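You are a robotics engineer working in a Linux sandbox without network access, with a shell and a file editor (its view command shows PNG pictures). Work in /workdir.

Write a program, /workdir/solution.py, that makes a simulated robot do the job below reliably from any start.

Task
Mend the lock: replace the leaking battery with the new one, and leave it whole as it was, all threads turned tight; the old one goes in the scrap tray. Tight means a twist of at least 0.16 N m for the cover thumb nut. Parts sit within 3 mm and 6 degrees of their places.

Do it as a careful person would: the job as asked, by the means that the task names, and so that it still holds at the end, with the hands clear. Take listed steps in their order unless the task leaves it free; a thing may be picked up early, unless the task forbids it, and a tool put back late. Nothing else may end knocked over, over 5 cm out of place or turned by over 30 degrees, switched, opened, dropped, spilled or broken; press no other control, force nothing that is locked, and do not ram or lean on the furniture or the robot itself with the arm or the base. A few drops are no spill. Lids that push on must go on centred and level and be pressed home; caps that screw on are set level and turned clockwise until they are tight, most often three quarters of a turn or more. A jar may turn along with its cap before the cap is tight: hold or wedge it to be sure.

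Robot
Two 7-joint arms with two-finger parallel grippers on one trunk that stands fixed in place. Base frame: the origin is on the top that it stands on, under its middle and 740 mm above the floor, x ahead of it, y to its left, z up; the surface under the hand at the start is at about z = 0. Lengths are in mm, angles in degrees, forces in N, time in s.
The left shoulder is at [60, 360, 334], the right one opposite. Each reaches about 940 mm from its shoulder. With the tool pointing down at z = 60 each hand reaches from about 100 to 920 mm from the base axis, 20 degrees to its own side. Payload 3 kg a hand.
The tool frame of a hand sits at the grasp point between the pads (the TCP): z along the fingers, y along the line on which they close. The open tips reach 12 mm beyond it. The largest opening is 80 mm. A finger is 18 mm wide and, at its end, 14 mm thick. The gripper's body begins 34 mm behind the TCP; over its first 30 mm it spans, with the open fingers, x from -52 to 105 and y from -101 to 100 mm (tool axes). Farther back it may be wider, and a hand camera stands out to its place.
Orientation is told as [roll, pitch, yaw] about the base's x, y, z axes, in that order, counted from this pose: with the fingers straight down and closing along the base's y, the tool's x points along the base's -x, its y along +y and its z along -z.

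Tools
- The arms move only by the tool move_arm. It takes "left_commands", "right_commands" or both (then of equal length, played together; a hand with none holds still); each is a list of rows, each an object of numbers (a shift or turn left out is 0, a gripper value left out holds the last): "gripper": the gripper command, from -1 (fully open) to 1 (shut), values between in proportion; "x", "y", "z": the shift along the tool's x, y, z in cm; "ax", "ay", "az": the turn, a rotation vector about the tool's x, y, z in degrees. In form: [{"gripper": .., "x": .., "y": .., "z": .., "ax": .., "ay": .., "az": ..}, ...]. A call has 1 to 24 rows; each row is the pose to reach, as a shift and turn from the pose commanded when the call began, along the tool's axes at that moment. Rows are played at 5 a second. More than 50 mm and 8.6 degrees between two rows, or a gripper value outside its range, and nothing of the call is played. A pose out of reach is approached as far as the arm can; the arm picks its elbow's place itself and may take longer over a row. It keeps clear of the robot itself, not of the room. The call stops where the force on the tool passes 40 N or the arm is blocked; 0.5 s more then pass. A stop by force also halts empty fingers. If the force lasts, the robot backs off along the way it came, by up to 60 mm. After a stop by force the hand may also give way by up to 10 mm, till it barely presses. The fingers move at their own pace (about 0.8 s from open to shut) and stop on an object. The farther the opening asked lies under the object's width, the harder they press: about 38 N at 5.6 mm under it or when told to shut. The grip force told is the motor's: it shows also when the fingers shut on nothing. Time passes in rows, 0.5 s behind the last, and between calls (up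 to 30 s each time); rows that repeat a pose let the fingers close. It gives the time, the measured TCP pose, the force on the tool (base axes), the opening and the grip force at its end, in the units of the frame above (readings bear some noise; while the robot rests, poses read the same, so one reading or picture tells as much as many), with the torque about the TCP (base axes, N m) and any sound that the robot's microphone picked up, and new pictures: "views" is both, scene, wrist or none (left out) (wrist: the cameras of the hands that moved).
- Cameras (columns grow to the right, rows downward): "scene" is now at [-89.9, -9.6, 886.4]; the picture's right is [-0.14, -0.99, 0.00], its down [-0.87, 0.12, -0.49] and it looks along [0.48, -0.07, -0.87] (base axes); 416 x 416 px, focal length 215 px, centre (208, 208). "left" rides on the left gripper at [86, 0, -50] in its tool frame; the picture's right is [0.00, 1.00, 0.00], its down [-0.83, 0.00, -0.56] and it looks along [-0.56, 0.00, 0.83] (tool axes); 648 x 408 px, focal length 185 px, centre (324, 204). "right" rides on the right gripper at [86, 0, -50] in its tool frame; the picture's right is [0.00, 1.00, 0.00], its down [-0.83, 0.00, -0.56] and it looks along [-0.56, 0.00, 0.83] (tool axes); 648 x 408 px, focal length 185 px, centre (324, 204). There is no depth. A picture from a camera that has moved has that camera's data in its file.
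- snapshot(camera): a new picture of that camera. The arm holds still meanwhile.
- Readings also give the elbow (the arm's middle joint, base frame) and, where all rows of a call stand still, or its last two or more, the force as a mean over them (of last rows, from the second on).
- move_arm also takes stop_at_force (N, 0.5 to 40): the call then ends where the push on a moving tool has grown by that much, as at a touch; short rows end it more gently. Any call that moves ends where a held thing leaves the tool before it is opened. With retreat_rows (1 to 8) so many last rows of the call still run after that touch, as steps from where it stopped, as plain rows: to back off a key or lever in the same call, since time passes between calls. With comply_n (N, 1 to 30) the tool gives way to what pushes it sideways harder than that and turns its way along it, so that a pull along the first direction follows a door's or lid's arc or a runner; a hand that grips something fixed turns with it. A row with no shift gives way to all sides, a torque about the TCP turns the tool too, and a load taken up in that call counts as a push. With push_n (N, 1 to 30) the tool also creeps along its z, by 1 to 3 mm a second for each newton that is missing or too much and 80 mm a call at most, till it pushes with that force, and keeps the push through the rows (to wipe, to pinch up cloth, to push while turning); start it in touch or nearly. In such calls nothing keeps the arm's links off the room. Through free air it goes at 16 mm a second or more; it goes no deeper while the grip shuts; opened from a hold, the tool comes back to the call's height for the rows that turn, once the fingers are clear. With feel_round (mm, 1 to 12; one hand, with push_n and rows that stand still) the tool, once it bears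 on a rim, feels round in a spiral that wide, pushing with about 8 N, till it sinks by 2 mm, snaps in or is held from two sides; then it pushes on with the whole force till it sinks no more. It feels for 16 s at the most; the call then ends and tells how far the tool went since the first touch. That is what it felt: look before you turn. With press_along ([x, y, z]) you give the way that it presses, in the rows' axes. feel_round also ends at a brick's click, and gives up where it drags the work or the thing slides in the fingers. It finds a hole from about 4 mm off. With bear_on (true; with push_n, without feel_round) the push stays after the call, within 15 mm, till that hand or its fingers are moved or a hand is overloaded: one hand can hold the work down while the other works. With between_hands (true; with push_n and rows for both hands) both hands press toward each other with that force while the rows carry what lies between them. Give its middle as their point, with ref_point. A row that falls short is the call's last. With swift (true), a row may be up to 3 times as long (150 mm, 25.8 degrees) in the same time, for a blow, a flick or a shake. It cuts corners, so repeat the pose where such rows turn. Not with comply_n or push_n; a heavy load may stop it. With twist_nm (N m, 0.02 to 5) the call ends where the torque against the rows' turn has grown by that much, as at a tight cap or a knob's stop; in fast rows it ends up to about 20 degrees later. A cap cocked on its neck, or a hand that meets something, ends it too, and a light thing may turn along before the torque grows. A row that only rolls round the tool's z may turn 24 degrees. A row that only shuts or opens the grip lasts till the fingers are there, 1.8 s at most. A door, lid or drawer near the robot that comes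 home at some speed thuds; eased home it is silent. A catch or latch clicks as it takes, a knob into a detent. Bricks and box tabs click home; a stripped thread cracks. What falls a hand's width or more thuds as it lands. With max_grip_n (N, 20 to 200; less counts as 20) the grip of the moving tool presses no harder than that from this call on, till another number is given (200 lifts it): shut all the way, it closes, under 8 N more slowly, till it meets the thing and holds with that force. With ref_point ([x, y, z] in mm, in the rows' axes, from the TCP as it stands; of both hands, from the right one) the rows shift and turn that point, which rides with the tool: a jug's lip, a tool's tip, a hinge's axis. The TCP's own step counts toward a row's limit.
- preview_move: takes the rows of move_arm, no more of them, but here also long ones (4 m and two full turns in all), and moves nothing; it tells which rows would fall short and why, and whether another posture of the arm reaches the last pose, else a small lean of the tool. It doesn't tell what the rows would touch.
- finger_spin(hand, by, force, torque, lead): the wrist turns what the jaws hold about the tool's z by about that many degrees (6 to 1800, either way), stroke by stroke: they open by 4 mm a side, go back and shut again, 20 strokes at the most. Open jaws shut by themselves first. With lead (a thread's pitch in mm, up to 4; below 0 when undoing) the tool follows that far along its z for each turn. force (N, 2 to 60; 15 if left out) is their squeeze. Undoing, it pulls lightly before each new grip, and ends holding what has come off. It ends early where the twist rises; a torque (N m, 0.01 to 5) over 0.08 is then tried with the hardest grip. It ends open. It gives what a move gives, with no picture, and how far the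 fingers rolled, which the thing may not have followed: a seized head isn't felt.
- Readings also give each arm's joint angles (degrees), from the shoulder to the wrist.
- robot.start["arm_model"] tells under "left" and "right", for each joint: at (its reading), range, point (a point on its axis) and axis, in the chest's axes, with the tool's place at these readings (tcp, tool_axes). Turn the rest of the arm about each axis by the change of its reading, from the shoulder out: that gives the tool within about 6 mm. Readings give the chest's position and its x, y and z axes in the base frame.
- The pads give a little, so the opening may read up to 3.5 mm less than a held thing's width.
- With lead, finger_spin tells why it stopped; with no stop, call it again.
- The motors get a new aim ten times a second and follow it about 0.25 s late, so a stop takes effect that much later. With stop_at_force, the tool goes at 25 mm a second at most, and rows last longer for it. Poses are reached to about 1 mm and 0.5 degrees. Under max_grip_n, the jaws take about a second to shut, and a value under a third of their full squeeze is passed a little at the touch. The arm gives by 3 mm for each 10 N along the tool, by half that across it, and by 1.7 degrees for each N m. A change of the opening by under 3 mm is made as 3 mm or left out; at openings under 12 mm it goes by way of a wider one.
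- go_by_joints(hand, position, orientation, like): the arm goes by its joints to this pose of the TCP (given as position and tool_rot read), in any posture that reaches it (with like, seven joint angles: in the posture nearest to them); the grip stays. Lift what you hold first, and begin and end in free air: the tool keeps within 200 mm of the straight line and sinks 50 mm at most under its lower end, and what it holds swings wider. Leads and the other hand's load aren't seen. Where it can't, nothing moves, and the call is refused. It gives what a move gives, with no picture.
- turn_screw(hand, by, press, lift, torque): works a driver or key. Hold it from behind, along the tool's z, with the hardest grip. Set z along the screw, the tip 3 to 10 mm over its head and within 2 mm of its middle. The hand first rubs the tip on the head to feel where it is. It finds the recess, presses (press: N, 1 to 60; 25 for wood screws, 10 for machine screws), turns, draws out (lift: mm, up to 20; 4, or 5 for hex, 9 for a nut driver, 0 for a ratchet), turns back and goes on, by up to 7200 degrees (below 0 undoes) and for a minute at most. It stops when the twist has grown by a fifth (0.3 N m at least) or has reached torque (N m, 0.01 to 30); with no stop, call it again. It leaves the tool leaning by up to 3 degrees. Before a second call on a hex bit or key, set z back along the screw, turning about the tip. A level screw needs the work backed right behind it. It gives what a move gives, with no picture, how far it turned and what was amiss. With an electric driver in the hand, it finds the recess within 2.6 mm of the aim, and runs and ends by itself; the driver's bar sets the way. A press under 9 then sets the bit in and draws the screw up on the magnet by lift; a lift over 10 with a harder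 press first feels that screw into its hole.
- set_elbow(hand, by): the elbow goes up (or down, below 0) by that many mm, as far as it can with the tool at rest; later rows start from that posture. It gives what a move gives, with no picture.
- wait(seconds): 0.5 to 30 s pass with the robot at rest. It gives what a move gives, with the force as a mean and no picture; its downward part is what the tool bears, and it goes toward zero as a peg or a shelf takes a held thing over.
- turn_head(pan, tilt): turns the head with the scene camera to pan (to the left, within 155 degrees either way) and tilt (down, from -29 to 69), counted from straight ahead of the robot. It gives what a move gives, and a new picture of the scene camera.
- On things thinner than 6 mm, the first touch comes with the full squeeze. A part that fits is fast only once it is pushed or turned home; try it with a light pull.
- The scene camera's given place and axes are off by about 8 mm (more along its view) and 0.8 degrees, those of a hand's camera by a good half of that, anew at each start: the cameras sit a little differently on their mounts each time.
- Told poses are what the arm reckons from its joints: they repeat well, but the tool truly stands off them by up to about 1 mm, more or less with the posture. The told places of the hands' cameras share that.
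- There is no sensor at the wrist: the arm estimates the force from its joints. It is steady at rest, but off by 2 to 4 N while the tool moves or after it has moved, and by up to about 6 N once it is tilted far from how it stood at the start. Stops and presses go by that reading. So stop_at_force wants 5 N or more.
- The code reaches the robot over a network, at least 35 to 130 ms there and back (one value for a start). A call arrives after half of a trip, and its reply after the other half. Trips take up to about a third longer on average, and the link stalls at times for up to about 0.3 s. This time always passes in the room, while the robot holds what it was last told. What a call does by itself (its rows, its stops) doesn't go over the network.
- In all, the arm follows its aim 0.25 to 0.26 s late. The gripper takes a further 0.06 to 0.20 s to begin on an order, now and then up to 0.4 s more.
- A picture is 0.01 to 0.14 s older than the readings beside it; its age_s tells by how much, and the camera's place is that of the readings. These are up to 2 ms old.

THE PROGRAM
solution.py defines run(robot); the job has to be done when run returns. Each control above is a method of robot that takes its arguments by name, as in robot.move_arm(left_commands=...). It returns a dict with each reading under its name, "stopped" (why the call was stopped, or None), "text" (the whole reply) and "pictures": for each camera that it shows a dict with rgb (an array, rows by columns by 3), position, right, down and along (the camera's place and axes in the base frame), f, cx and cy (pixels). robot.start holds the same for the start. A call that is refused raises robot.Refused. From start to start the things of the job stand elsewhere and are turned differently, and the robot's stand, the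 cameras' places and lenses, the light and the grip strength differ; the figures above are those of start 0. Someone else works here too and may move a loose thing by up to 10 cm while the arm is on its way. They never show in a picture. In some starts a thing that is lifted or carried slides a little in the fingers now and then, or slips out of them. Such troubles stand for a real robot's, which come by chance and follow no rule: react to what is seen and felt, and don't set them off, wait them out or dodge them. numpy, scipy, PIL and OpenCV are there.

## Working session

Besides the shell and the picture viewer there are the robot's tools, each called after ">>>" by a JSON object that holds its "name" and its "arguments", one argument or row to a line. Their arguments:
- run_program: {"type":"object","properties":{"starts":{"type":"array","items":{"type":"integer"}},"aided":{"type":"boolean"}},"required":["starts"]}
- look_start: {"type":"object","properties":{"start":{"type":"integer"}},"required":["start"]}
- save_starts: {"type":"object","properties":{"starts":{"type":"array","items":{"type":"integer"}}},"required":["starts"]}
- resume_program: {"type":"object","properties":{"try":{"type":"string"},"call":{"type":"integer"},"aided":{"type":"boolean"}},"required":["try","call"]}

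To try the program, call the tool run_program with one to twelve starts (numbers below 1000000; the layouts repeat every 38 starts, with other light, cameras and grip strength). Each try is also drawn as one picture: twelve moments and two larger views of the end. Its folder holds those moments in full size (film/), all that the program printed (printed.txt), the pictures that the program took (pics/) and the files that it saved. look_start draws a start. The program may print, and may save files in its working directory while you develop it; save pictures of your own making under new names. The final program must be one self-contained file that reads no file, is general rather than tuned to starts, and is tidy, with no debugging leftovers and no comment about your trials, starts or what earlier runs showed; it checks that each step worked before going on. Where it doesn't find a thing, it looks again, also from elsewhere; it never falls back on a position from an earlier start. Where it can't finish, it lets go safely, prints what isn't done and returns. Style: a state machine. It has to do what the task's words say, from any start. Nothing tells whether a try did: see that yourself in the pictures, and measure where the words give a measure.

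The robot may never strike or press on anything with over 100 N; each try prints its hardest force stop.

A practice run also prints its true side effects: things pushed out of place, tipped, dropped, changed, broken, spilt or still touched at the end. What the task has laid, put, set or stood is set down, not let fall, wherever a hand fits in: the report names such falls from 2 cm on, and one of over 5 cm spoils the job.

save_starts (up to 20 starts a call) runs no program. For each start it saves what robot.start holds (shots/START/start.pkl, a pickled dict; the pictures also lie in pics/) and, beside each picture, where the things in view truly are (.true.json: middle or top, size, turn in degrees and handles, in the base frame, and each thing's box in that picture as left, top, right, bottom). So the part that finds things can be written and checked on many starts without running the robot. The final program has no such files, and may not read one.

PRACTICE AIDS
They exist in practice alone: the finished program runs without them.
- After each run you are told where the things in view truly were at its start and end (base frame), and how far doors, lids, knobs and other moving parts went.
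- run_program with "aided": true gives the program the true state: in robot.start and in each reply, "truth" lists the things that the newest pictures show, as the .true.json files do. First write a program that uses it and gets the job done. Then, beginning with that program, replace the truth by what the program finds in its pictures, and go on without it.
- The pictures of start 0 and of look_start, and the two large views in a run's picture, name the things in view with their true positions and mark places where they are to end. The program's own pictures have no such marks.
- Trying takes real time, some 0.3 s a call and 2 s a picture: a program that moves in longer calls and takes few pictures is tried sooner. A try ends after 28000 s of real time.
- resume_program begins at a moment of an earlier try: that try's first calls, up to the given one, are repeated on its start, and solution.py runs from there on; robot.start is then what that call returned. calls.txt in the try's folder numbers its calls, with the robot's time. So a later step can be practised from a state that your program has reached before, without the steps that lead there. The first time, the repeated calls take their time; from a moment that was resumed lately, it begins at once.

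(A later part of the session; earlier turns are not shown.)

```bash
cd /workdir && cat src/e_room.py
```

```text
# ---------------------------------------------------------------- the room

class Room:
    """What is known of the things: it finds them in views, and plans on a map of their heights."""
    TABLE = ((60, 700), (-640, 480))
    PARKING = ((80, 640), (-450, 470))
    WALL = 670.0
    CORNER, CELL, CELLS = np.array([-150.0, -800.0]), 5.0, np.array([200, 300])

    def __init__(self):
        self.parts = make_parts()
        *self.outer, self.old, self.new = self.parts
        _, self.knob, *self.nuts, self.cover, _ = self.outer
        self.lock = Thing("lock", Shape(*BLOCK.prisms, *WORKS.prisms), [(BLOCK, "wood"), (BLOCK_TOP, None)], 360)
        self.tray = Thing("scrap tray", TRAY, [(TRAY_OUTSIDE, "red")])
        self.leaflet = Thing("leaflet", LEAFLET, [(PAGE, "print")], 360)
        self.shunned = []           # (shape, frame) where nothing is to be laid
        self.in_way = None          # a part that has to be laid elsewhere before another can be taken
        self.pillars = self.heights([(PILLARS, np.eye(4))], 15)

    def next_move(self):
        """The part that is to be moved next, or None, and where it goes. The new battery is laid ready first."""
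        if self.in_way:
            return self.in_way, "table"
        if self.old.place != "tray":
            part = next((part for part in (self.new, *self.outer) if part.place != "table"), self.old)
            return part, "tray" if part is self.old else "table"
        stack = [self.new, *self.outer[::-1]]
        return next((part for part in stack if not (part.place == "lock" and part.fast)), None), "lock"

    def pose(self, thing):
        if thing.place != "lock":
            return thing.pose
        return None if self.lock.pose is None else self.lock.pose @ thing.seat

    def solids(self, *without):
        things = [thing for thing in (self.lock, self.tray, self.leaflet, *self.parts) if thing not in without]
        return [(thing.shape, self.pose(thing)) for thing in things if self.pose(thing) is not None]

    # ---- finding things in views

    def seated_looks(self, parts):
        return [(part.looks[0][0].placed(part.seat[0, 3], part.seat[2, 3]), part.looks[0][1])
                for part in parts if part.place == "lock"]

    def looks(self, thing):
        """The outlines to which a thing is fitted. The lock adds its nuts."""
        return thing.looks + (self.seated_looks(self.nuts) if thing is self.lock else [])

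    def marks(self, thing, rest=UPRIGHT):
        """The patches by which a thing is known. The lock adds its outer parts or what they cover."""
        looks = thing.looks
        if thing is self.lock:
            looks = looks + self.seated_looks(self.outer) + [(CIRCUIT, "green")] * (self.cover.place != "lock")
        if thing is self.old:
            return [Crust()]
        return [Patch(corners, colour, rest) for shape, colour in looks if colour
                for corners in shape.corners[:1 if rest is UPRIGHT else 3]]

    def rate(self, thing, views, pose):
        """How sure it is, from 0 to 1, that the views show a thing at a frame."""
        self.blind(views, thing)
        colouring = likeness(views, self.marks(thing, thing.rest(pose)), pose[None])[0]
        sheen = 0.3 * (thing.looks[0][1] == "black")
        return agreement(views, self.looks(thing), pose) * ramp(colouring, -sheen, 0.3)

    def blind(self, views, thing):
        """Lets all else that is known hide what lies behind it in the views."""
        without = [thing] + [nut for nut in self.nuts if thing is self.lock and nut.place == "lock"]
        blinds = self.solids(*without) + [(PILLARS, np.eye(4))]
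        if thing is self.lock and thing.pose is not None:
            blinds.append((WORKS, thing.pose))
        for view in views:
            view.blinds = blinds

    def hidden(self, thing, view):
        """Tells whether too little of a thing shows in a view to judge by."""
        self.blind([view], thing)
        shown = sum(view.outline(shape, self.pose(thing))[0].sum() for shape, _ in self.looks(thing))
        return shown < (50 if thing is self.lock else 20)

    def survey(self, view):
        """Takes the rough places of the things not yet seen from a picture of the whole table."""
        for thing, rest, yaws, least in ((self.lock, UPRIGHT, (-180, 180), 0.24),
                                         (self.leaflet, PAGE_REST, (-130, -50), 0.5),
                                         (self.tray, UPRIGHT, (0, 180), 0.7), (self.new, flat(z=8), (0, 180), 0.5)):
            if thing.pose is None:
                self.blind([view], thing)
                hits = search([view], self.marks(thing), [rest], self.TABLE, yaws)
                if hits and hits[0][0] > least:
                    thing.pose = hits[0][1] @ inverse(rest)
                    self.shunned += [(BOARD, thing.pose)] * (thing is self.new)

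    def around(self, centre, radius):
        return [(max(middle - radius, low), min(middle + radius, high))
                for middle, (low, high) in zip(centre, self.TABLE)]

    def candidates(self, thing, views, area, known, rest=UPRIGHT):
        """The likely frames of a thing that lies in a given way.

        These are its known one, a part's seat, and the best in an area, where those on the table count more.
        """
        thing.pose, marks = None, self.marks(thing, rest)
        self.blind(views, thing)
        rests = [flat(z=z) @ rest for z in ((3, 22, 42, 72) if thing in self.parts else (0,))]
        yaws = (0, thing.period if rest is UPRIGHT else max(thing.period, 180))
        hits = search(views, marks, rests, area, yaws, 4)
        if thing in self.parts:
            hits = [(score + 0.4 * (pose[2, 3] < rest[2, 3] + 10), *climb(views, marks, pose, (4, 4, 5, 7, 7, 4)))
                    for score, pose in hits if not self.buried(thing, pose, 24)]
        poses = [hit[-1] for hit in sorted(hits, key=lambda hit: -sum(hit[:-1]))]
        if rest is UPRIGHT:
            poses = [known, self.lock.pose @ thing.seat if thing in self.parts else None] + poses
        twins = [self.pose(nut) for nut in self.nuts if thing in self.nuts and nut is not thing]
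        return [pose for pose in poses if pose is not None and all(distance(pose, twin) > 15 for twin in twins)]

    def best(self, thing, known, fits):
        """Of (score, frame, ...) the best, or Nones. A thing has rather not moved, nor turned end for end."""
        def merit(found):
            return found[0] - (0 if known is None else
                               0.1 * (distance(found[1], known) > 6) + 0.1 * (angle(found[1], known) > 90))

        thing.pose, found = known, max(fits, key=merit, default=(0, None, None))
        return found[1:] if found[0] > 0.5 else (None, None)

    def calibrate(self, views, area):
        """Fits the lock and the camera's mount to views from all round it; returns both frames, or Nones."""
        lock, known, cameras, fits = self.lock, self.lock.pose, [view.camera for view in views], []
        for lock.pose in self.candidates(lock, views, area, known)[:3 * (len(views) > 1)]:
            for view, camera in zip(views, cameras):
                view.camera = camera
            mount = np.eye(4)
            for rounds in (rounds_for(self.looks(lock), (20, 12, 6))[:3], rounds_for(self.looks(lock), (4, 3))):
                self.blind(views, lock)
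                lock.pose, change = fit(views, rounds, lock.pose, (20, 20, 0, 0, 0, 5), mount_doubt=(8, 8, 8, 1, 1, 1))
                mount = mount @ change
            fits.append((self.rate(lock, views, lock.pose), lock.pose, mount))
        return self.best(lock, known, fits)

    def recognise(self, thing, views, area):
        """Looks for a thing in an area, in any slight tilt, and then toppled; returns its frame, or None."""
        known, fits = thing.pose, []
        doubt = (10, 10, 15, 12, 12, 8) if thing in self.parts else (15, 15, 0, 0, 0, 8)
        for rest in thing.guises:
            for thing.pose in self.candidates(thing, views, area, known, rest)[:7 if rest is UPRIGHT else 4]:
                for reaches in ((12, 8), (4, 2)):
                    self.blind(views, thing)
                    thing.pose = refine(views, self.looks(thing), thing.pose, doubt, reaches)
                if thing not in self.parts or not self.buried(thing, thing.pose, 10):
                    fits.append((self.rate(thing, views, thing.pose) * (0.7 if self.floats(thing) else 1), thing.pose))
            if any(score > (0.9 if len(thing.shape.prisms) == 1 else 0.65) for score, _ in fits):
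                break
        return self.best(thing, known, fits)[0]

    def buried(self, part, pose, depth):
        """Tells whether a frame would put a part that deep into the table, the lock's block or the cover."""
        cores = [(Shape(box(280, 90, 0, 36)), self.lock.pose)]
        if part is not self.cover and self.cover.place in ("lock", "table"):
            cores.append((Shape(box(255, 44, 0, 36)), self.pose(self.cover)))
        return self.depth(self.heights(cores, 0), apply(pose, part.shape.filling)) > depth

    def floats(self, thing):
        """Tells whether a thing has nothing known under it to lie on."""
        return self.depth(self.heights(self.solids(thing), 5), apply(thing.pose, thing.shape.filling)) < -15

    def way_round(self, thing, pose, views):
        """Of the frames that give a thing the same outline, the one that its label, socket, foot or last frame tell."""
        def merit(each):
            if thing is self.new:
                return -sum(view.sample(view.saturation, apply(each, LABEL)).mean() for view in views)
            sign = 0
            if thing is self.knob:
                sign = sum(hollow(view, each @ face) * side for view in views for face, side in KNOB_FACES)
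            elif thing in self.nuts:
                sign = -0.1 * min(abs((each @ inverse(thing.rest(each)))[2, 3]), 5)
            return sign - (tilt(each) if thing.pose is None else angle(each, thing.pose)) / 3000

        middle = frame((thing.shape.low + thing.shape.high) / 2)
        flips = (0, 180) if thing in (self.knob, *self.nuts) else (0,)
        yaws = np.arange(0, 360, 180 if thing is self.new else thing.period)
        return max((pose @ middle @ frame(rotation=turn(0, flip, yaw)) @ inverse(middle)
                    for flip, yaw in itertools.product(flips, yaws)), key=merit)

    def settle(self, thing, pose, views):
        """Enters a thing that was found at a frame: which way round it is and what it lies on."""
        pose = self.way_round(thing, pose, views)
        thing.pose, thing.place, ground = pose, "loose", pose @ inverse(thing.rest(pose))
        if thing not in self.parts or (abs(ground[2, 3]) < 3.5 and tilt(ground) < 6):
            thing.lay(pose)
        elif thing is self.old and np.all(np.abs(apply(inverse(self.tray.pose), pose[:3, 3])) < (35, 35, 12)):
            thing.place = "tray"
        elif self.seated(thing, pose):
            thing.place = "lock"
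        if thing in self.parts:
            thing.fast &= thing.place == "lock"

    def seated(self, part, pose):
        off = inverse(self.lock.pose @ part.seat) @ pose
        turned = 0 if part in self.nuts else abs(wrap(heading(off), part.period))
        return np.linalg.norm(off[:3, 3]) < 3 and max(turned, tilt(off)) < 5

    def refit(self, thing, view):
        """Fits a thing near its known frame; returns (score, frame). The lock's far end tells the camera's dip too."""
        doubt, dip = (2, 0.3) if thing is self.lock else (5, 0)
        self.blind([view], thing)
        pose = refine([view], self.looks(thing), self.pose(thing), (doubt, doubt, 0, 0, 0, doubt * (thing.period > 45)),
                      mount_doubt=(0, 0, 0, dip, 0, 0))
        return self.rate(thing, [view], pose), pose

    def follow_up(self, thing, view):
        """Makes the frames of a thing and of what it is in more exact from a close view, or finds them astray."""
        base = {"lock": self.lock, "tray": self.tray}.get(thing.place)
        for each in (base, thing)[base is None:]:
            if self.hidden(each, view):
                continue
            score, pose = self.refit(each, view)
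            if score < 0.4 or (each.place == "lock" and distance(pose, self.pose(each)) > 4):
                thing.pose = self.pose(thing)
                thing.place = each.place = "astray"
                raise Trouble(f"the {each.name} is not where it should be")
            each.pose = pose

    def glance(self, view, without):
        """Checks the other things on the table that are in plain view; tells whether any has been moved."""
        moved = False
        for thing in (self.tray, *self.parts):
            if thing.place != "table" or thing is without or distance(view.camera, thing.pose) > 300:
                continue
            self.blind([view], thing)
            if (view.shows(apply(thing.pose, thing.shape.filling)).mean() > 0.7
                    and self.rate(thing, [view], thing.pose) < 0.5 and self.refit(thing, view)[0] < 0.3):
                area = self.around(thing.pose[:2, 3], 160)
                hits = search([view], self.marks(thing), [UPRIGHT], area, (0, thing.period))
                self.shunned.append((thing.shape, thing.pose))
                thing.pose = next((pose for score, pose in hits if score > 0.35), thing.pose)
                thing.place, moved = "astray", True
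        return moved

    # ---- planning

    def heights(self, solids, margin):
        grid = np.zeros(self.CELLS, np.float32)
        prisms = [apply(pose, corners) for shape, pose in solids for corners in shape.corners]
        for corners in sorted(prisms, key=lambda corners: corners[:, 2].max()):
            cells = np.rint((corners[:, :2] - self.CORNER) / self.CELL).astype(np.int32)
            cv2.fillConvexPoly(grid, cv2.convexHull(cells[:, ::-1].copy()), float(corners[:, 2].max()))
        size = 2 * round(margin / self.CELL) + 1
        return cv2.dilate(grid, cv2.getStructuringElement(cv2.MORPH_ELLIPSE, (size, size)))

    def height_at(self, grid, points):
        cells = np.clip(np.rint((points[..., :2] - self.CORNER) / self.CELL), 0, self.CELLS - 1).astype(int)
        return grid[cells[..., 0], cells[..., 1]]

    def depth(self, grid, points):
        """How deep the points of a body lie under the map at the most."""
        return (self.height_at(grid, points) - points[..., 2]).max(-1)

    def past_wall(self, points):
        """How far points reach past where the wall may stand, which is at least behind all parts."""
        wall = max([self.WALL] + [part.pose[0, 3] + 10 for part in self.parts if part.place in ("table", "loose")])
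        return max(points[..., 0].max() - wall, 0)

    def crowding(self, points):
        """How far the points of a body reach into the room that the wall and the robot's pillars need."""
        gaps = np.linalg.norm(points[:, None, :2] - [(0, 0), (60, 360), (60, -360)], axis=2) - (55, 100, 100)
        return max(-gaps.min(), 3 * self.past_wall(points))

    def hindrance(self, part, hand):
        """Another loose part that is in the way of the points of a hand, or None. It is not to be laid there again."""
        for other in self.parts:
            if other is not part and other.place in ("table", "loose"):
                if self.depth(self.heights([(other.shape, other.pose)], 0), hand[:-len(SIGHT)]) > 4:
                    self.shunned.append((other.shape, other.pose))
                    return other
        return None

    def cleared(self, pose):
        """The pose, raised as far as the open hand needs."""
        points = apply(tool_frame(pose), hand_points(80))
        return shifted(pose, max(self.depth(self.heights(self.solids(), 20), points) + 20, 0))

    def routes(self, arm, goal, opening, part, held, sag, lowest):
        """Paths to a goal, the best first. They pass over what is in the way, and else keep to the lowest height."""
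        grid, paths = self.heights(self.solids(part), 15).clip(lowest - 15 - sag), []
        load = np.zeros((1, 3)) if part is None else apply(held, part.shape.filling) + [0, 0, sag]
        body, way = np.r_[load, hand_points(opening)], np.abs(goal - arm.aim)
        length = np.linalg.norm(way[:2])
        for bulge in (0, 50, -50, 100, -100, 160, -160)[:7 if max(length, 2 * way[3:].max()) > 80 else 1]:
            path = arm.sweep(goal, int((length + abs(bulge) + 2 * way[3:].max()) / 10) + 2, bulge)
            points = np.array([apply(tool_frame(pose), body) for pose in path])
            needed = path[:, 2] + self.depth(grid, points) + 15
            needed = np.maximum(needed, 0 if part else min(arm.aim[2], goal[2]))
            needed[[0, -1]] = np.maximum(needed[[0, -1]], [arm.aim[2], goal[2]])
            apart = np.abs(np.subtract.outer(*[np.arange(len(path))] * 2))
            path[:, 2] = (needed - 15 * np.maximum(apart - 1, 0)).max(1)
            cost = path[:, 2].mean() + 0.06 * abs(bulge) + max(arm.stretch(tool_frame(pose)) for pose in path) / 3
            cost += 1000 * self.height_at(self.pillars, points[:, :len(load)]).any() + 50 * self.past_wall(points)
            paths.append((cost, np.vstack([path, goal])))
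        paths.sort(key=lambda pair: pair[0])
        return [path for cost, path in paths if cost < paths[0][0] + 400]

    def claims(self, part, arm):
        """The room that is kept for the fingers beside what is taken before a part, and for the cover."""
        later = self.parts[self.parts.index(part) + 1:]
        claims = [(other, other.pose) for other in self.parts
                  if other.place == "loose" or (other.place == "table" and other in later)]
        if part is not self.cover and self.cover.place == "lock":
            claims += [(self.cover, spot) for spot in self.spots(self.cover, *[(arm, self.cover.grip)] * 2)[:1]]
        return [solid for other, pose in claims for solid in (
            (other.shape, pose), (Shape(box(30, other.opening + 60, 0, 40)), levelled(pose @ other.grip)))]

    def spots(self, part, layer, taker, rest=UPRIGHT, opening=0, claims=()):
        """Free places on the table to lay a part and to take it again, each by an (arm, grip); the best first."""
        start, found = self.pose(part) @ inverse(rest), []
        solids = [*self.solids(part), *self.shunned, *claims]
        pillars = self.heights([(PILLARS, np.eye(4))], 40)
        grids = {margin: np.maximum(self.heights(solids, margin), pillars) for margin in (5, 10, 20, 35)}
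        spots = lattice(*(np.arange(*span, 15) for span in self.PARKING), [0])
        spots = spots[self.height_at(grids[5], spots) == 0]
        hand = hand_points(round(max(part.opening, opening)))
        body = np.vstack([part.shape.filling] + [apply(grip, hand) for _, grip in (layer, taker)])
        for yaw in np.arange(-180, 180, 20):
            turned = flat(yaw=heading(start) + yaw) @ rest
            effort = sum(arm.effort(turned @ grip, spots) for arm, grip in (layer, taker))
            places, effort = spots[effort < 250], effort[effort < 250]
            points = places[:, None] + apply(turned, body)
            own, room = points[:, :len(part.shape.filling), :2], np.zeros(len(places))
            free = ((own > np.min(self.PARKING, 1)) & (own < np.max(self.PARKING, 1))).all((1, 2))
            free &= (points[..., 0] < self.WALL).all(1)
            for margin, grid in grids.items():
                tops = self.height_at(grid, points[free])
                free[free] = ((tops == 0) | (tops < points[free][..., 2] - 4)).all(1)
                room += margin * free
            aside = places[:, 1] * (layer[0].sign + taker[0].sign)
            way = np.linalg.norm(places - start[:3, 3], axis=1)
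            costs = (way - aside) / 4 + abs(yaw) / 2 + effort ** 2 / 100 - 5 * room + 1e6 * (room == 0)
            costs += (places[:, 0] - self.WALL + 160).clip(0)
            found += [(costs[i], frame(places[i]) @ turned) for i in np.argsort(costs)[:3] if room[i]]
        return [spot for _, spot in sorted(found, key=lambda pair: pair[0])]
```

```bash
cd /workdir && cat src/f_job.py
```

```text
# ---------------------------------------------------------------- the job

class State(Enum):
    SURVEY = "park the arms and look over the table with the head"
    PLAN = "choose the next move and the arm for it"
    FIND = "look for a thing from all round"
    REACH = "go over the part and look at it"
    GRASP = "take hold of it"
    UNSCREW = "undo a nut"
    LIFT = "lift the part clear"
    LAY = "lay it on the table"
    DISCARD = "lay it in the scrap tray"
    SEAT = "put it in its place in the lock"
    FASTEN = "press it home or screw it tight"
    RELEASE = "let go and see that it is where it should be"
    RECOVER = "get clear after a trouble"
    GIVE_UP = "let go safely and say what is not done"
    DONE = "done"


@dataclass
class Grip:
    cost: float
    tool: np.ndarray            # the tool's frame in the part as that lies
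    held: np.ndarray            # the part's frame in the tool once the fingers are shut
    width: float                # between the fingers then
    opening: float              # of the fingers on their way there
    square: bool                # held so, the part can go into its place
    rest: np.ndarray            # the frame in which it is set on the table
    tumbles: bool = False       # that is another way up than it lay


class Job:
    LOOKOUTS = ((330, -100), (420, 250), (380, -400))
    CARRY = 46.0                # just over the loose parts, which someone may have moved

    def __init__(self, robot):
        self.robot, self.room, self.counts = robot, Room(), Counter()
        self.arms = Arm(robot, "left"), Arm(robot, "right")
        self.arm = self.taker = None                    # the arm at work, and the one that ends the move
        self.part = self.target = self.sought = None
        self.grip, self.failed = None, []               # the grip, and the tool's frames at grips that missed
        self.sight = 0.0                                # how well the part showed in the fingers before the lift
        self.sag = 0.0                                  # how far the part may hang lower than reckoned

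    def run(self):
        state = State.SURVEY
        while state is not State.DONE:
            try:
                state = getattr(self, state.name.lower())()
            except (Trouble, self.robot.Refused) as trouble:
                print(f"{state.name} ({self.part.name if self.part else 'start'}): {trouble}")
                self.counts["blocked"] += isinstance(trouble, Blocked)
                if isinstance(trouble, Blocked) and state in (State.REACH, State.GRASP):
                    self.failed.append(self.room.pose(self.part) @ self.grip.tool)
                state = State.DONE if state is State.GIVE_UP else State.RECOVER
            except Stuck:
                state = State.GIVE_UP

    # ---- states

    def survey(self):
        for arm in self.arms:
            arm.follow(np.r_[arm.aim[:2], max(arm.aim[2], 380), arm.aim[3:]], 45.0, 80)
            arm.posture(arm.PARKED)
        room = self.room
        for pan, down in (self.robot.start["head pan, tilt"], (0, 60), (-30, 60), (30, 60)):
            room.survey(View(self.robot.turn_head(pan=pan, tilt=down)["pictures"]["scene"]))
            if all(thing.pose is not None for thing in (room.lock, room.leaflet, room.tray, room.new)):
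                break
        return State.PLAN

    def plan(self):
        room = self.room
        self.part, self.target = room.next_move()
        if self.part is None:
            self.use(None)
            print("The lock is whole with its new battery, and the old one lies in the scrap tray.")
            return State.DONE
        things = (room.lock, room.tray, self.part, *room.parts)
        self.sought = next((thing for thing in things if thing.place == "astray"), None)
        if self.sought:
            left, right = self.arms
            self.use(left if left.polar(self.lookout()[0])[0] < 680 else right)
        else:
            self.taker = min(self.arms, key=self.cost_to_put)
            self.use(min(self.arms, key=self.cost_to_pick))
        if self.arm.mount is None:
            self.sought = room.lock
        return State.FIND if self.sought else State.REACH

    def find(self):
        thing, arm, room = self.sought, self.arm, self.room
        self.count(("searches", thing), 16)
        centre, height, radius = self.lookout()
        views, mount, area = self.look_round(centre, height), arm.mount, room.around(centre, radius)
        if mount is None:
            pose, mount = room.calibrate(views, area)
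        else:
            pose = room.recognise(thing, views, area)
        self.counts["misses", thing] = self.counts["misses", thing] + 1 if pose is None else 0
        if pose is not None and height < 200 and np.linalg.norm(pose[:2, 3] - centre) < 110:
            arm.mount = mount
            room.settle(thing, pose, views)
        elif pose is not None:
            thing.pose = pose
        return State.PLAN

    def reach(self):
        part, room = self.part, self.room
        self.count(("picks", part, self.target), 12)
        self.grip = self.choose_grip()
        if self.grip is None:
            return State.PLAN
        tool = room.pose(part) @ self.grip.tool
        if part.place != "lock" and not room.in_way and self.counts["clearings", part] < 3:
            room.in_way = room.hindrance(part, apply(tool, hand_points(round(self.grip.opening))))
            if room.in_way:
                self.counts["clearings", part] += 1
                return State.PLAN
        self.travel(backed(self.arm.pose_at(tool), Arm.HOVER), self.grip.opening)
        view = self.look()
        if room.glance(view, part):
            return State.PLAN
        room.follow_up(part, view)
        return State.GRASP

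    def grasp(self):
        part, arm, grip, pose = self.part, self.arm, self.grip, self.room.pose(self.part)
        goal = arm.pose_at(pose @ grip.tool)
        arm.go(backed(goal, 36), speed=25)
        arm.touch(goal, slack=3)
        short = arm.pose[2] - goal[2]
        if short < 5:
            arm.grip(0, max_grip_n=200)
        if short >= 5 or not -5 < arm.opening - grip.width < (3 if grip.square else 22):
            self.miss("the fingers did not get it")
        grip.held = frame((0, 0, short)) @ grip.held
        on_stud = part.fastening == "thread" and distance(pose, self.room.lock.pose @ part.seat) < THREAD_LENGTH + 3
        return State.UNSCREW if on_stud else State.LIFT

    def unscrew(self):
        arm = self.arm
        top = (self.part.seat @ self.part.grip)[2, 3] + THREAD_LENGTH
        for turns in (THREAD_TURNS + 0.8, 2, 2):
            self.spin(360 * turns, top, arm.roll_range())
            start = arm.aim
            if not arm.touch(shifted(start, 10), force=6):
                return State.LIFT
            arm.follow(start, 5.0)
        raise Trouble("the nut does not come off")

    def lift(self):
        part, arm = self.part, self.arm
        rise = part.lead_in + 8 if part.place == "lock" and part.fastening != "thread" else 10
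        self.sight, self.sag = 0.0, 0.1 * part.shape.high[:2].max()
        view = self.look()
        if not self.room.hidden(part, view):
            self.sight = self.follow_slide(view)
            if self.sight < 0.4 and part.place != "lock" and len(self.failed) < 2 and not self.grip.tumbles:
                self.miss("it is not between the fingers as it should be")
        part.place, part.fast = "hand", False
        arm.go(shifted(arm.aim, rise), speed=25)
        if self.target == "table" or not self.grip.square or arm is not self.taker:
            return State.LAY
        return State.DISCARD if self.target == "tray" else State.SEAT

    def lay(self):
        part, room = self.part, self.room
        self.count(("lays", part), 20)
        spots = self.free_spots()
        spot = self.reachable(None, spots[min(2 * self.counts["troubles", part, self.target], len(spots) // 2):][:20])
        view = self.approach(None, spot, self.CARRY)
        if room.glance(view, part):
            return State.LAY
        self.set_down(self.line_up(None, spot, self.CARRY, view))
        part.lay(part.pose)
        return State.RELEASE

    def discard(self):
        tray, height = self.room.tray, 40 + self.sag
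        spot = self.reachable(tray, [flat(x, 0, TRAY_FLOOR, yaw + half_turn) for yaw in (0, 15, -15, 30, -30)
                                     for x in ((0, 12, -12) if abs(yaw) == 30 else (0,)) for half_turn in (0, 180)])
        self.set_down(self.line_up(tray, spot, height, self.approach(tray, spot, height)))
        self.part.place = "tray"
        return State.RELEASE

    def seat(self):
        part, arm, lock = self.part, self.arm, self.room.lock
        seats, height = [part.seat], part.lead_in + 12
        if part.fastening == "thread":
            seats = sorted((part.seat @ flat(z=THREAD_LENGTH, yaw=yaw) for yaw in range(0, 360, 45)),
                           key=lambda seat: arm.strain(self.pose_for(lock, seat)))
            height -= THREAD_LENGTH
        seat = self.reachable(lock, seats)
        goal = self.line_up(lock, seat, height, self.approach(lock, seat, height))
        if not self.grip.square:
            return State.LAY
        arm.heard = ""
        arm.touch(shifted(goal, -5), slack=8)
        for width in (3, 4, 5):
            if arm.pose[2] - goal[2] > 3:
                arm.feel(width)
        if abs(arm.pose[2] - goal[2]) > 3:
            raise Trouble("it does not go into its place")
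        return State.FASTEN

    def fasten(self):
        part, arm = self.part, self.arm
        part.place = "lock"
        if part.fastening == "thread":
            self.tighten()
        elif part.fastening == "snap":
            for force in (25, 30, 34):
                if "snap" not in arm.heard:
                    arm.press(force)
            if "snap" not in arm.heard:
                raise Trouble("it does not snap in")
        part.fast = True
        return State.RELEASE

    def release(self):
        arm = self.arm
        arm.grip(min(arm.opening + (9 if self.part.place == "tray" else 14), 80))
        if self.grip.tumbles:
            arm.go(np.r_[backed(arm.aim, 35)[:2], arm.aim[2] + 2, arm.aim[3:]], speed=6)
        arm.back_off()
        self.counts["blocked"], self.failed = 0, []
        view = self.look()
        self.room.glance(view, self.part)
        if self.grip.tumbles:
            self.part.place = "astray"
        else:
            self.room.follow_up(self.part, view)
        return State.PLAN

    def recover(self):
        self.count(("troubles", self.part, self.target), 8)
        part, arm = self.part, self.arm
        if arm is None:
            return State.SURVEY
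        arm.wait()
        self.room.lock.place = "astray"
        if self.carries():
            if arm.opening > 0.6 * self.grip.width:
                arm.unwind()
            part.pose = tool_frame(arm.pose) @ self.grip.held
            if arm.opening > 0.6 * self.grip.width:
                return State.LAY
            part.place = "astray"
        arm.grip(min(max(arm.opening + 10, part.opening), 80))
        arm.back_off()
        return State.PLAN

    def give_up(self):
        room, arm = self.room, self.arm
        undone = [part.name for part in room.outer if part.place != "lock"]
        print("The job is not done. The old battery is " + ("" if room.old.place == "tray" else "not ") +
              "in the scrap tray, the new one is " + ("" if room.new.place == "lock" else "not ") +
              "in the lock. Not fitted or not fast: " + (", ".join(undone) or "nothing") + ".")
        if arm is not None:
            if self.carries():
                arm.touch(shifted(arm.aim, -arm.aim[2]))
                self.part.place = "astray"
            arm.grip(min(arm.opening + 14, 80))
            arm.back_off()
            self.use(None)
        return State.DONE

    # ---- choosing and moving the arms

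    def count(self, key, limit):
        self.counts[key] += 1
        if self.counts[key] > limit:
            raise Stuck()

    def miss(self, words):
        self.failed.append(self.room.pose(self.part) @ self.grip.tool)
        self.part.pose, self.part.place = self.room.pose(self.part), "astray"
        raise Trouble(words)

    def carries(self):
        return self.part is not None and self.part.place == "hand"

    def cost_to_put(self, arm):
        """How unfit an arm is to bring the part to where it belongs; the left one is rather taken."""
        room, part = self.room, self.part
        place = room.tray.pose if self.target == "tray" else room.lock.pose @ part.seat
        return arm.stretch(place @ part.grip) + 220 * (arm.side == "right") + 500 * self.counts["put", part, arm]

    def cost_to_pick(self, arm):
        return self.grips(arm)[0].cost + 40 * (arm is not self.taker) + 150 * self.counts["pick", self.part, arm]

    def use(self, arm):
        """Parks the arm at work, if it is another one, and brings this one forward."""
        if self.arm is not None:
            self.arm.unwind()
        if arm is not self.arm:
            if self.arm is not None:
                x, y, z = Arm.READY[0]
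                self.travel(np.array([x, y * self.arm.sign, z, 0, 0, 0], float))
                self.arm.posture(Arm.PARKED)
            self.arm = arm
            if arm is not None:
                arm.posture(Arm.READY)

    def travel(self, goal, opening=None):
        """Moves over the things to a goal; higher each time that something unseen has blocked the way."""
        arm, part = self.arm, self.part if self.carries() else None
        paths = self.room.routes(arm, goal, max(arm.opening, opening or 0), part, part and self.grip.held, self.sag,
                                 self.CARRY + 40 * min(self.counts["blocked"], 3))
        path = next((path for path in paths[:-1] if not arm.misses(path[::len(path) // 22 + 1])), paths[0])
        arm.go(*path, speed=30 if part else 45, opening=opening)
        if part and arm.opening < 0.6 * self.grip.width:
            raise Trouble("it slipped out of the fingers")

    # ---- looking

    def look(self):
        if self.carries():
            self.part.pose = tool_frame(self.arm.pose) @ self.grip.held
        return self.arm.look()

    def lookout(self):
        """Where to look for the thing sought, from what height and how far round: farther after each miss."""
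        thing, lookouts = self.sought, [(np.array(spot, float), 280, 320) for spot in self.LOOKOUTS]
        if thing.pose is not None:
            centre = thing.pose[:2, 3]
            lookouts = [(centre, 170 if thing is self.room.lock else 130, 150), (centre, 250, 320)] + lookouts
        return lookouts[self.counts["misses", thing] % len(lookouts)]

    def look_round(self, centre, height):
        """Views of a place from three sides, heights and standpoints."""
        arm, views = self.arm, []
        stances = [(55, 0, -60), (-50, 45, 0), (-145, 10, 60)]
        for wrist, rise, aside in stances if arm.wrist(arm.aim) > -45 else stances[::-1]:
            y = np.clip(centre[1], -420, 400) + aside * arm.sign
            nearest = arm.shoulder[0] + np.sqrt(max(350 ** 2 - (y - arm.shoulder[1]) ** 2, 140 ** 2))
            for x in np.clip(centre[0], nearest, 500) + np.array([0, 50, 100]):
                pose = np.array([x, y, height + rise, 0, 0, 0], float)
                pose = self.room.cleared(shifted(pose, yaw=arm.polar(pose)[1] + arm.sign * wrist))
                if arm.reaches(pose, 0):
                    self.travel(pose, 80)
                    views.append(self.look())
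                    break
        if not views:
            self.counts["misses", self.sought] += 1
            raise Trouble("the hand can't get there to look")
        return views

    def see_held(self, view):
        """How sure it is that the part is between the fingers, and how it has shifted and swung there.

        Only a part that stands out far from the fingers shows a swing, or a shift along the tool's x.
        """
        part, held, tool, fits = self.part, self.grip.held, tool_frame(self.arm.pose), []
        reach = apply(held, part.shape.filling)[:, 0]
        shifts, swings = reach.min() < -35, np.abs(reach).max() > 35
        self.room.blind([view], part)
        for drop, swing in ((0, 0), (4, 0), (0, 8), (0, -8))[:4 if swings else 2]:
            start = tool @ frame((0, 0, drop), turn(pitch=swing)) @ held
            pose = refine([view], part.looks, start, (4 * shifts, 1, 3, 1, 4 * swings, 1), (12, 6, 3), axes=tool)
            change = inverse(tool) @ pose @ inverse(held)
            slide = np.r_[change[:3, 3], Rotation.from_matrix(change[:3, :3]).as_rotvec(degrees=True)]
            fits.append((self.room.rate(part, [view], pose), slide * [shifts, 0, 1, 0, swings, 0]))
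        return max(fits, key=lambda pair: pair[0] - 0.01 * np.abs(pair[1]).max())

    def follow_slide(self, view):
        """Takes in how the part sits between the fingers now; returns how well it shows."""
        grip, (score, slide) = self.grip, self.see_held(view)
        if score < min(0.4, 0.6 * self.sight) or (score >= 0.4 and np.abs(slide).max() > 12):
            self.sag, grip.square = 0.6 * self.part.shape.high[:2].max(), False
        elif score >= 0.4:
            grip.held = twist(slide * (np.abs(slide) > (1, 0, 1.5, 0, 2, 0))) @ grip.held
            grip.square &= np.abs(slide).max() < 4.5
        return score

    # ---- handling

    def suits(self, arm, grip):
        """Tells whether the wrist can turn the part, gripped so, the way that it has to end."""
        return (self.target == "tray" or self.part.fastening == "thread" or
                arm.strain(arm.pose_at(self.room.lock.pose @ self.part.seat @ grip)) < 140)

    def upright_grips(self, arm, pose):
        """Grips for a part that is the right way up. Out of the lock it may be taken at a slant or off its middle."""
        part, room, nut = self.part, self.room, self.part.fastening == "thread"
        slants, asides = [(0, 0, 1)], (0, 30, -30) if part is room.cover else (0,)
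        if part.place != "lock":
            rolls = (1, 0.5, 0) if tilt(pose) > 3 else (1,)
            slants = itertools.product((0, 15, 30, -15, -28), (0, 20, -20, 35, -35), rolls)
            asides = (0, 20, -20) if part in (room.old, room.new) else asides
        for (lean, skew, roll), aside, yaw in itertools.product(slants, asides, range(0, 360, 45 if nut else 180)):
            plain, rise = tool_pose(pose @ flat(aside, yaw=yaw) @ part.grip), 0.11 * abs(lean)
            tool = tool_frame(plain * [1, 1, 1, roll, 1, 1] + [0, 0, rise, 0, lean, skew])
            grip = flat(aside, 0, rise, 0 if nut else yaw) @ part.grip @ frame(rotation=turn(pitch=lean))
            askew = abs(plain[3]) * (1 - roll)
            opening = min(part.opening + 0.6 * (abs(skew) + askew), 80)
            square = (lean == skew == 0 and (aside == 0 or part is room.cover) and part.place != "loose"
                      and self.suits(arm, grip))
            cost = max(lean, -1.6 * lean) + abs(skew) * (1.5 + part.shape.high[0] / 50) + askew ** 2 / 9 + abs(aside) / 3
            cost += 2 * room.crowding(apply(room.lock.pose @ part.seat @ grip, hand_points(round(opening))))
            cost += 8 * (yaw and not nut) + 30 * (not square)
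            yield Grip(cost, inverse(pose) @ tool, inverse(grip), part.width, opening, square, UPRIGHT)

    def toppled_grips(self, arm, pose):
        """Grips that give a toppled part a quarter turn or else, from above, take it to where there is room for that."""
        part = self.part
        for rest, (pitch, yaw) in itertools.product(part.rests[1:], ((TUMBLE[0], 0), (0, 0), (0, 180))):
            if tilt(pose @ inverse(rest)) < tilt(pose @ inverse(part.rest(pose))) + 1:
                tool, width = part.side_grip(rest, pitch, yaw)
                after = part.shape.rested(turn(pitch=np.ptp(TUMBLE) * (pitch != 0)) @ rest[:3, :3])
                yield Grip(70 * (pitch == 0), tool, inverse(tool), width, width + 16, False, after, pitch != 0)

    def grips(self, arm):
        """The ways in which an arm may take the part; first the plain ones that are free and well in reach."""
        part, room, pose = self.part, self.room, self.room.pose(self.part)
        own = [room.lock] + [other for other in room.parts if other.place == "lock"] if part.place == "lock" else [part]
        grid = room.heights(room.solids(*own), 5)
        grips = list((self.upright_grips if part.rest(pose) is UPRIGHT else self.toppled_grips)(arm, pose))
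        for grip in grips:
            tool = pose @ grip.tool
            hand, strain = apply(tool, hand_points(round(grip.opening))), arm.strain(arm.pose_at(tool))
            grip.cost += 5 * max(room.depth(grid, hand), 0) + 2 * room.crowding(hand)
            grip.cost += (arm.stretch(tool) / 35) ** 2 + 0.05 * strain + 500 * (strain > 150)
            grip.cost += 20 * sum(distance(tool, other) < 8 and angle(tool, other) < 8 for other in self.failed) ** 2
        return sorted(grips, key=lambda grip: grip.cost)

    def choose_grip(self):
        """The best grip that the arm reaches, or None. What neither arm reaches is looked at again."""
        part, arm, pose = self.part, self.arm, self.room.pose(self.part)
        for grip in self.grips(arm)[:15]:
            if grip.cost < 500 and arm.reaches(arm.pose_at(pose @ grip.tool)):
                return grip
        self.counts["pick", part, arm] += 1
        self.room.shunned.append((part.shape, pose))
        if all(self.counts["pick", part, other] for other in self.arms):
            part.pose, part.place = pose, "astray"
        return None

    def free_spots(self):
        """Places to lay the part. Short of room it uses what was kept for others, or leaves out the other arm."""
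        part, grip, room = self.part, self.grip, self.room
        for taker in (self.taker, self.arm):
            again = part.grip if self.suits(taker, part.grip) else flat(yaw=180) @ part.grip
            if part.rest(grip.rest) is not UPRIGHT:
                again = part.side_grip(part.rest(grip.rest), TUMBLE[0])[0]
            for claims in (room.claims(part, taker), ()):
                spots = room.spots(part, (self.arm, inverse(grip.held)), (taker, again), grip.rest, grip.width + 14, claims)
                if spots:
                    return spots
            self.counts["put", part, taker] += 1
        return []

    def pose_for(self, base, spot):
        """The tool's pose that puts the part at a spot on a thing or, with no thing, on the table."""
        return self.arm.pose_at((spot if base is None else base.pose @ spot) @ inverse(self.grip.held))

    def reachable(self, base, spots):
        for spot in spots:
            pose = self.pose_for(base, spot)
            if self.arm.strain(pose) < 150 and self.arm.reaches(pose):
                return spot
        self.counts["put", self.part, self.arm] += 1
        raise Trouble(f"the {self.arm.side} arm can't reach a place for it")

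    def approach(self, base, spot, height):
        """Carries the part to a height over a spot; returns a view from there."""
        self.travel(shifted(self.pose_for(base, spot), height))
        return self.look()

    def line_up(self, base, spot, height, view):
        """Brings the part exactly over a spot by a view of both; returns the tool's pose at the spot."""
        if base is not None:
            self.room.follow_up(base, view)
        self.follow_slide(view)
        goal = self.pose_for(base, spot)
        self.arm.go(shifted(goal, height), speed=15)
        return goal

    def set_down(self, goal):
        part, arm = self.part, self.arm
        for force in (8, 18):
            if arm.pose[2] - goal[2] > 4:
                arm.touch(shifted(goal, -10), slack=13, force=force)
        part.pose = tool_frame(arm.pose) @ self.grip.held
        if arm.pose[2] - goal[2] > max(18, 12 + self.sag / 2):
            self.room.shunned.append((part.shape, part.pose))
            raise Trouble("something is in the way")
        self.room.in_way = None
        for other in self.arms:
            del self.counts["pick", part, other]

    def regrip_rows(self, start, yaw):
        """Rows that open the fingers and roll them back to a yaw; the second one takes the opening."""
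        return [start, start] + self.arm.roll_rows(start, yaw)

    def spin(self, degrees, height, span):
        """Turns a nut stroke by stroke within a span of yaws, following its thread to a height; ends holding it.

        Returns the span, cut short of where a stroke was stopped.
        """
        arm, sign = self.arm, int(np.sign(degrees))
        (first, last), stops = span[::sign], 0
        arm.follow(arm.aim * [1, 1, 1, 0, 0, 1], 5.0)
        while abs(degrees) > 1:
            start = arm.aim
            stroke = sign * np.clip(sign * (last - start[5]), 0, abs(degrees))
            rows = [start] + arm.roll_rows(start, start[5] + stroke)
            rise = np.clip(height - start[2], -abs(stroke) / 360, abs(stroke) / 360)
            rows = [shifted(row, z) for row, z in zip(rows, np.linspace(0, rise, len(rows)))]
            openings = {0: 0}
            if abs(degrees - stroke) > 1:
                openings[len(rows) + 1] = self.part.width + 8
                rows += self.regrip_rows(rows[-1], first)
            ended = arm.play(rows, openings)
            if ended:
                stops += 1
                if stops > 4:
                    raise Trouble(f"the turning stopped: {ended}")
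                if arm.opening < self.part.width + 3:
                    stroke = arm.aim[5] - start[5]
                    last = arm.aim[5] - 35 * sign if abs(arm.aim[5] - first) > 130 else last
                arm.follow(np.r_[start[:5], arm.aim[5]], 5.0)
            degrees -= stroke
        return min(first, last), max(first, last)

    def tighten(self):
        """Runs the nut down, then turns on until its corners have twice pushed the fingers apart.

        The fingers ride over the corners at about twice the twist that is asked, far short of harm to the thread.
        """
        arm, rises = self.arm, 0
        arm.grip(0, max_grip_n=33)
        low, high = self.spin(260 - 360 * THREAD_TURNS, (self.part.seat @ self.part.grip)[2, 3], arm.roll_range())
        for _ in range(70):
            if arm.aim[5] - 15 < low:
                arm.play(self.regrip_rows(arm.aim, high), {1: self.part.width + 8})
                arm.grip(0)
            before = arm.opening
            arm.play([shifted(arm.aim, yaw=-15)])
            rises += arm.opening > before + 0.35
            if rises == 2:
                return
        raise Trouble("the nut does not get tight")


def run(robot):
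    Job(robot).run()
```

```bash
cd /workdir && ls runs | tail -5; ls runs/032* | head -30; cat lg.sh fl.py ed.py mkres.py; cat src/x_log.py src/x_stop.py
```

```text
032_start58
032_start60
032_start62
032_start64
032_start67
runs/032_start50:
calls.txt
film
film.png
full.txt
log.txt
p001.pkl
p002.pkl
p003.pkl
p004.pkl
p005.pkl
p006.pkl
p007.pkl
p008.pkl
p009.pkl
p010.pkl
p011.pkl
p012.pkl
p013.pkl
p014.pkl
p015.pkl
p016.pkl
p017.pkl
p018.pkl
p019.pkl
p020.pkl
p021.pkl
p022.pkl
p023.pkl
p024.pkl
#!/bin/bash
# usage: lg.sh run from to  : compact log
awk -v a=${2:-0} -v b=${3:-99999} '$1>=a && $1<=b' runs/$1/log.txt | grep -v -E '   goal|heard: pop|GRASP|LIFT|RELEASE' | sed -E 's/ +/ /g; s/ tilt 0$//; s/ 0\.0 y/ y/g; s/ t0\.0//; s/ moved//; s/\(the readings.*//' | cut -c1-${W:-130}
import sys,re
run,a,b=sys.argv[1],int(sys.argv[2]),int(sys.argv[3])
for l in open(f'runs/{run}/full.txt'):
    w=l.split()
    if not w[0].isdigit() or not a<=int(w[0])<=b or w[2] in('preview_move','snapshot'): continue
    m=re.match(r'(\d+) (\S+) (\w+) (\{.*?\}) (\d+) (\[\[.*?\]\]) ?(.*)',l)
    if not m: print(l[:150]); continue
    v=eval(m[6]); f=lambda x:' '.join('%.0f'%y for y in x)
    print(m[1],m[2],m[3][:4],m[5],'|',' '.join('%.1f'%y for y in v[0]),'|',f(v[1]),'| F',f(v[2]),'| o',v[3],'| J',f(v[5]),'| M',v[6][2],m[7][:50] if m[7] else '')
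def edit(p,*pairs):
    s=open(p).read()
    for a,b in pairs:
        assert s.count(a)==1,(p,a,s.count(a))
        s=s.replace(a,b)
    open(p,'w').write(s)
def between(p,a,b,new):
    s=open(p).read(); i=s.index(a); j=s.index(b,i) if b else len(s); open(p,'w').write(s[:i]+new+s[j:])
A,B,C,D,E,F,X=['/workdir/src/'+n+'.py' for n in ('a_geometry','b_things','c_vision','d_arm','e_room','f_job','x_log')]
import sys,pickle,numpy as np
d=pickle.load(open(f'runs/{sys.argv[1]}/p{int(sys.argv[2]):03d}.pkl','rb'))
L=lambda a:None if a is None else np.round(a,5).tolist()
open('src/x_res.py','w').write(f'''
STATE={ {k:(pl,L(po)) for k,(pl,po) in d['things'].items()} }
MOUNT={d['cam']!r},{L(d['arm'][2])}
def restore(job):
    room=job.room; room.by={{t.name:t for t in (room.lock,room.tray,room.leaflet,*room.parts)}}
    for k,(pl,po) in STATE.items():
        t=room.by[k]; t.place,t.pose=pl,None if po is None else np.array(po)
        if t in room.parts: t.fast=pl=='lock' and STATE['old battery'][0]=='tray'
    job.arm=[a for a in job.arms if a.side==MOUNT[0]][0]; job.arm.mount=np.array(MOUNT[1])
    job.survey=lambda: State.PLAN
RESUME=restore
''')


# ---- development only
import pickle as _pk, time as _tm, traceback as _tb, os as _os
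_TN = {'lever':'door lever','thumb turn':'thumb turn','cover':'lock cover','clamp':'battery clamp','old battery':'leaking battery','new battery':'new battery','near nut':'cover thumb nut','far nut':'cover thumb nut','lock':'door lock','scrap tray':'scrap tray','leaflet':'leaflet'}
class _Spy:
    def __init__(s, robot):
        s.r, s.start, s.Refused, s.t, s.truth, s.n, s.pics, s.job = robot, robot.start, robot.Refused, 0, None, 0, 0, None
        s.log = open('log.txt', 'w'); s.full = open('full.txt', 'w')
    def say(s, *a): print('%6.1f #%d' % (s.t, s.n), *a, file=s.log, flush=True)
    def __getattr__(s, name):
        def call(**kw):
            s.n += 1
            r = getattr(s.r, name)(**kw); s.t = r.get('t', s.t)
            text = ' | '.join(l for l in r['text'].split('\n') if not l.startswith(('left_', 'right_', 'chest', 'head', 't:', 'stops so far')) and 'joints allow' not in l)
            side = s.job.arm.side if s.job and s.job.arm else 'left'
            rows = kw.get(side + '_commands')
            print(s.n, s.t, name, {k: v for k, v in kw.items() if 'commands' not in k}, len(rows or ()), [r.get(side + '_' + k) for k in ('position', 'tool_rot', 'contact_force', 'opening', 'grasp_force', 'joint angles', 'moment')], text[:330], file=s.full, flush=True)
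            if name != 'preview_move' and ('heard' in text or 'out of reach' in text or (r.get('stopped') and 'as was asked' not in text and 'sank' not in text)): s.say('   !', name, text[:200])
            if r.get('pictures'):
                s.truth = r.get('truth'); s.pics += 1
                cam, p = list(r['pictures'].items())[0]; j = s.job
                _pk.dump(dict(pic={k: v for k, v in p.items() if k != 'rgb'}, png=cv2.imencode('.png', p['rgb'])[1], cam=cam, truth=s.truth, arm=j.arm and (j.arm.pose, j.arm.opening, j.arm.mount), held=j.grip and j.grip.held, part=j.part and j.part.name,
                              things={t.name: (t.place, t.pose) for t in (j.room.lock, j.room.tray, j.room.leaflet, *j.room.parts)}), open('p%03d.pkl' % s.pics, 'wb'))
            return r
        return call
    def err(s, name, pose):
        ts = [t for t in s.truth or () if t['name'] == _TN[name]]
        if not ts or pose is None: return ''
        t = min(ts, key=lambda t: np.linalg.norm(np.array(t['centre'][:2]) - pose[:2, 3]))
        T = flat(*t['centre'][:2], t['foot_top_z'][0], t['yaw']) @ flat(0, -51.7 * (name == 'lever')); d = inverse(T) @ pose
        return 'ERR %.1f %.1f %.1f y%.1f tilt %s' % (*d[:3, 3], wrap(heading(d), 45 if 'nut' in name else 180 if name in ('scrap tray', 'clamp', 'thumb turn', 'old battery') else 360), t['tilt'])
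def _p(F): return 'None' if F is None else '(%.1f %.1f %.1f y%.1f t%.1f)' % (*F[:3, 3], heading(F), tilt(F))
def run(robot):
    spy = _Spy(robot); job = spy.job = Job(spy); room = job.room
    def hook(owner, name, after=None, before=None):
        f = getattr(owner, name)
        def g(*a, **k):
            if before: before(*a, **k)
            t0 = _tm.process_time(); r = f(*a, **k)
            if after: after(r, _tm.process_time() - t0, *a, **k)
            return r
        setattr(owner, name, g)
    def state(name):
        f = getattr(job, name)
        def g():
            if name not in ('plan',): spy.say(name.upper(), (job.sought if name == 'find' else job.part).name if job.part else '', job.arm.side[0] if job.arm else '')
            try: return f()
            except (Trouble, spy.Refused) as e: spy.say('   TROUBLE', e); raise
        setattr(job, name, g)
    for st in State:
        if st is not State.DONE: state(st.name.lower())
    hook(room, 'survey', lambda r, dt, v: spy.say('   survey', *[f'{t.name} {_p(t.pose)} {spy.err(t.name, t.pose)};' for t in (room.lock, room.leaflet, room.tray, room.new)], '%.1fs' % dt))
    hook(room, 'calibrate', lambda r, dt, v, *a: spy.say('   calib p%d' % spy.pics, len(v), _p(r[0]), spy.err('lock', r[0]), 'mount', None if r[1] is None else np.round(r[1][:3, 3], 1), '%.1fs' % dt))
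    hook(room, 'recognise', lambda r, dt, t, v, *a: spy.say('   recog p%d' % spy.pics, len(v), t.name, _p(r), r is not None and round(room.rate(t, v, r), 2), '%.1fs' % dt))
    hook(room, 'settle', lambda r, dt, t, *a: spy.say('   settle', t.name, t.place, 't%.0f' % tilt(t.pose), spy.err(t.name, t.pose)))
    hook(room, 'refit', lambda r, dt, t, *a: spy.say('   refit p%d' % spy.pics, t.name, '%.2f' % r[0], 'moved', _p(inverse(room.pose(t)) @ r[1]), spy.err(t.name, r[1])))
    hook(job, 'see_held', lambda r, dt, v: spy.say('   held p%d %.2f' % (spy.pics, r[0]), 'd %.1f %.1f a%.1f' % tuple(r[1][[0, 2, 4]]), 'op', job.arm.opening, spy.err(job.part.name, tool_frame(job.arm.pose) @ job.grip.held)))
    hook(job, 'choose_grip', lambda r, dt: spy.say('   NO GRIP') if r is None else None if r.square else spy.say('   grip c%.0f' % r.cost, np.round(job.arm.pose_at(room.pose(job.part) @ r.tool)).astype(int).tolist(), 'rest t%.0f' % tilt(r.rest)))
    hook(room, 'glance', lambda r, dt, *a: r and spy.say('   GLANCE p%d' % spy.pics, [(t.name, _p(t.pose), spy.err(t.name, t.pose)) for t in (room.tray, *room.parts) if t.place == 'astray']))
    hook(room, 'hindrance', lambda r, dt, *a: r and spy.say('   IN WAY', r.name))
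    hook(job, 'line_up', lambda r, dt, *a: spy.say('   goal', np.round(r, 1).tolist()))
    for arm in job.arms:
        hook(arm, 'touch', lambda r, dt, g, *a, arm=arm, **k: r and spy.say('   touch z%.1f' % arm.pose[2]))
        hook(arm, 'feel', lambda r, dt, w, arm=arm: spy.say('   FEEL', np.round(arm.pose[:3], 1).tolist()))
        hook(arm, 'roll_range', lambda r, dt: spy.say('   range %.0f' % (r[1] - r[0])))
    try:
        if 'RESUME' in globals(): RESUME(job)
        job.run()
    except Exception: spy.say(_tb.format_exc()); raise
    finally: print('t', spy.t, 'calls', spy.n, 'pics', spy.pics)

def RESUME(job):
    restore(job); rec=job.recover
    job.recover=lambda: rec() if job.counts['troubles',job.part,job.target]<2 else State.DONE
```

```bash
cd /workdir && grep -n TROUBLE runs/032_start53/log.txt | cut -c1-170; grep -n -B12 -m1 TROUBLE runs/032_start53/log.txt | cut -c1-170
```

```text
228: 868.4 #546    TROUBLE the left arm can't reach a place for it
230: 873.6 #550    TROUBLE it found no way there; nothing moved
232: 877.4 #554    TROUBLE it found no way there; nothing moved
234: 881.2 #558    TROUBLE it found no way there; nothing moved
236: 885.0 #562    TROUBLE it found no way there; nothing moved
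238: 888.8 #566    TROUBLE it found no way there; nothing moved
216- 777.9 #494    touch z92.8
217- 777.9 #494 FASTEN far nut l
218- 778.6 #497    range 225
219- 851.1 #532 RELEASE far nut l
220- 853.6 #535    refit p77 lock 0.87 moved (0.2 -1.2 0.0 y0.9 t0.0) ERR 0.1 -0.2 0.0 y0.5 tilt 0
221- 853.6 #535    refit p77 far nut 0.94 moved (0.2 -0.3 0.0 y0.0 t0.0) ERR 0.0 0.6 -0.0 y-12.5 tilt 0
222- 853.6 #535 REACH thumb turn l
223- 862.4 #540    refit p78 thumb turn 1.00 moved (-0.0 -0.8 0.0 y1.1 t0.0) ERR 0.2 -0.5 0.0 y0.2 tilt 0
224- 862.4 #540 GRASP thumb turn l
225- 867.2 #543 LIFT thumb turn l
226- 867.2 #544    held p79 0.52 d -0.0 -0.2 a0.0 op 12.6 ERR -0.1 0.1 0.1 y-0.6 tilt 0
227- 868.4 #545 SEAT thumb turn l
228: 868.4 #546    TROUBLE the left arm can't reach a place for it
```

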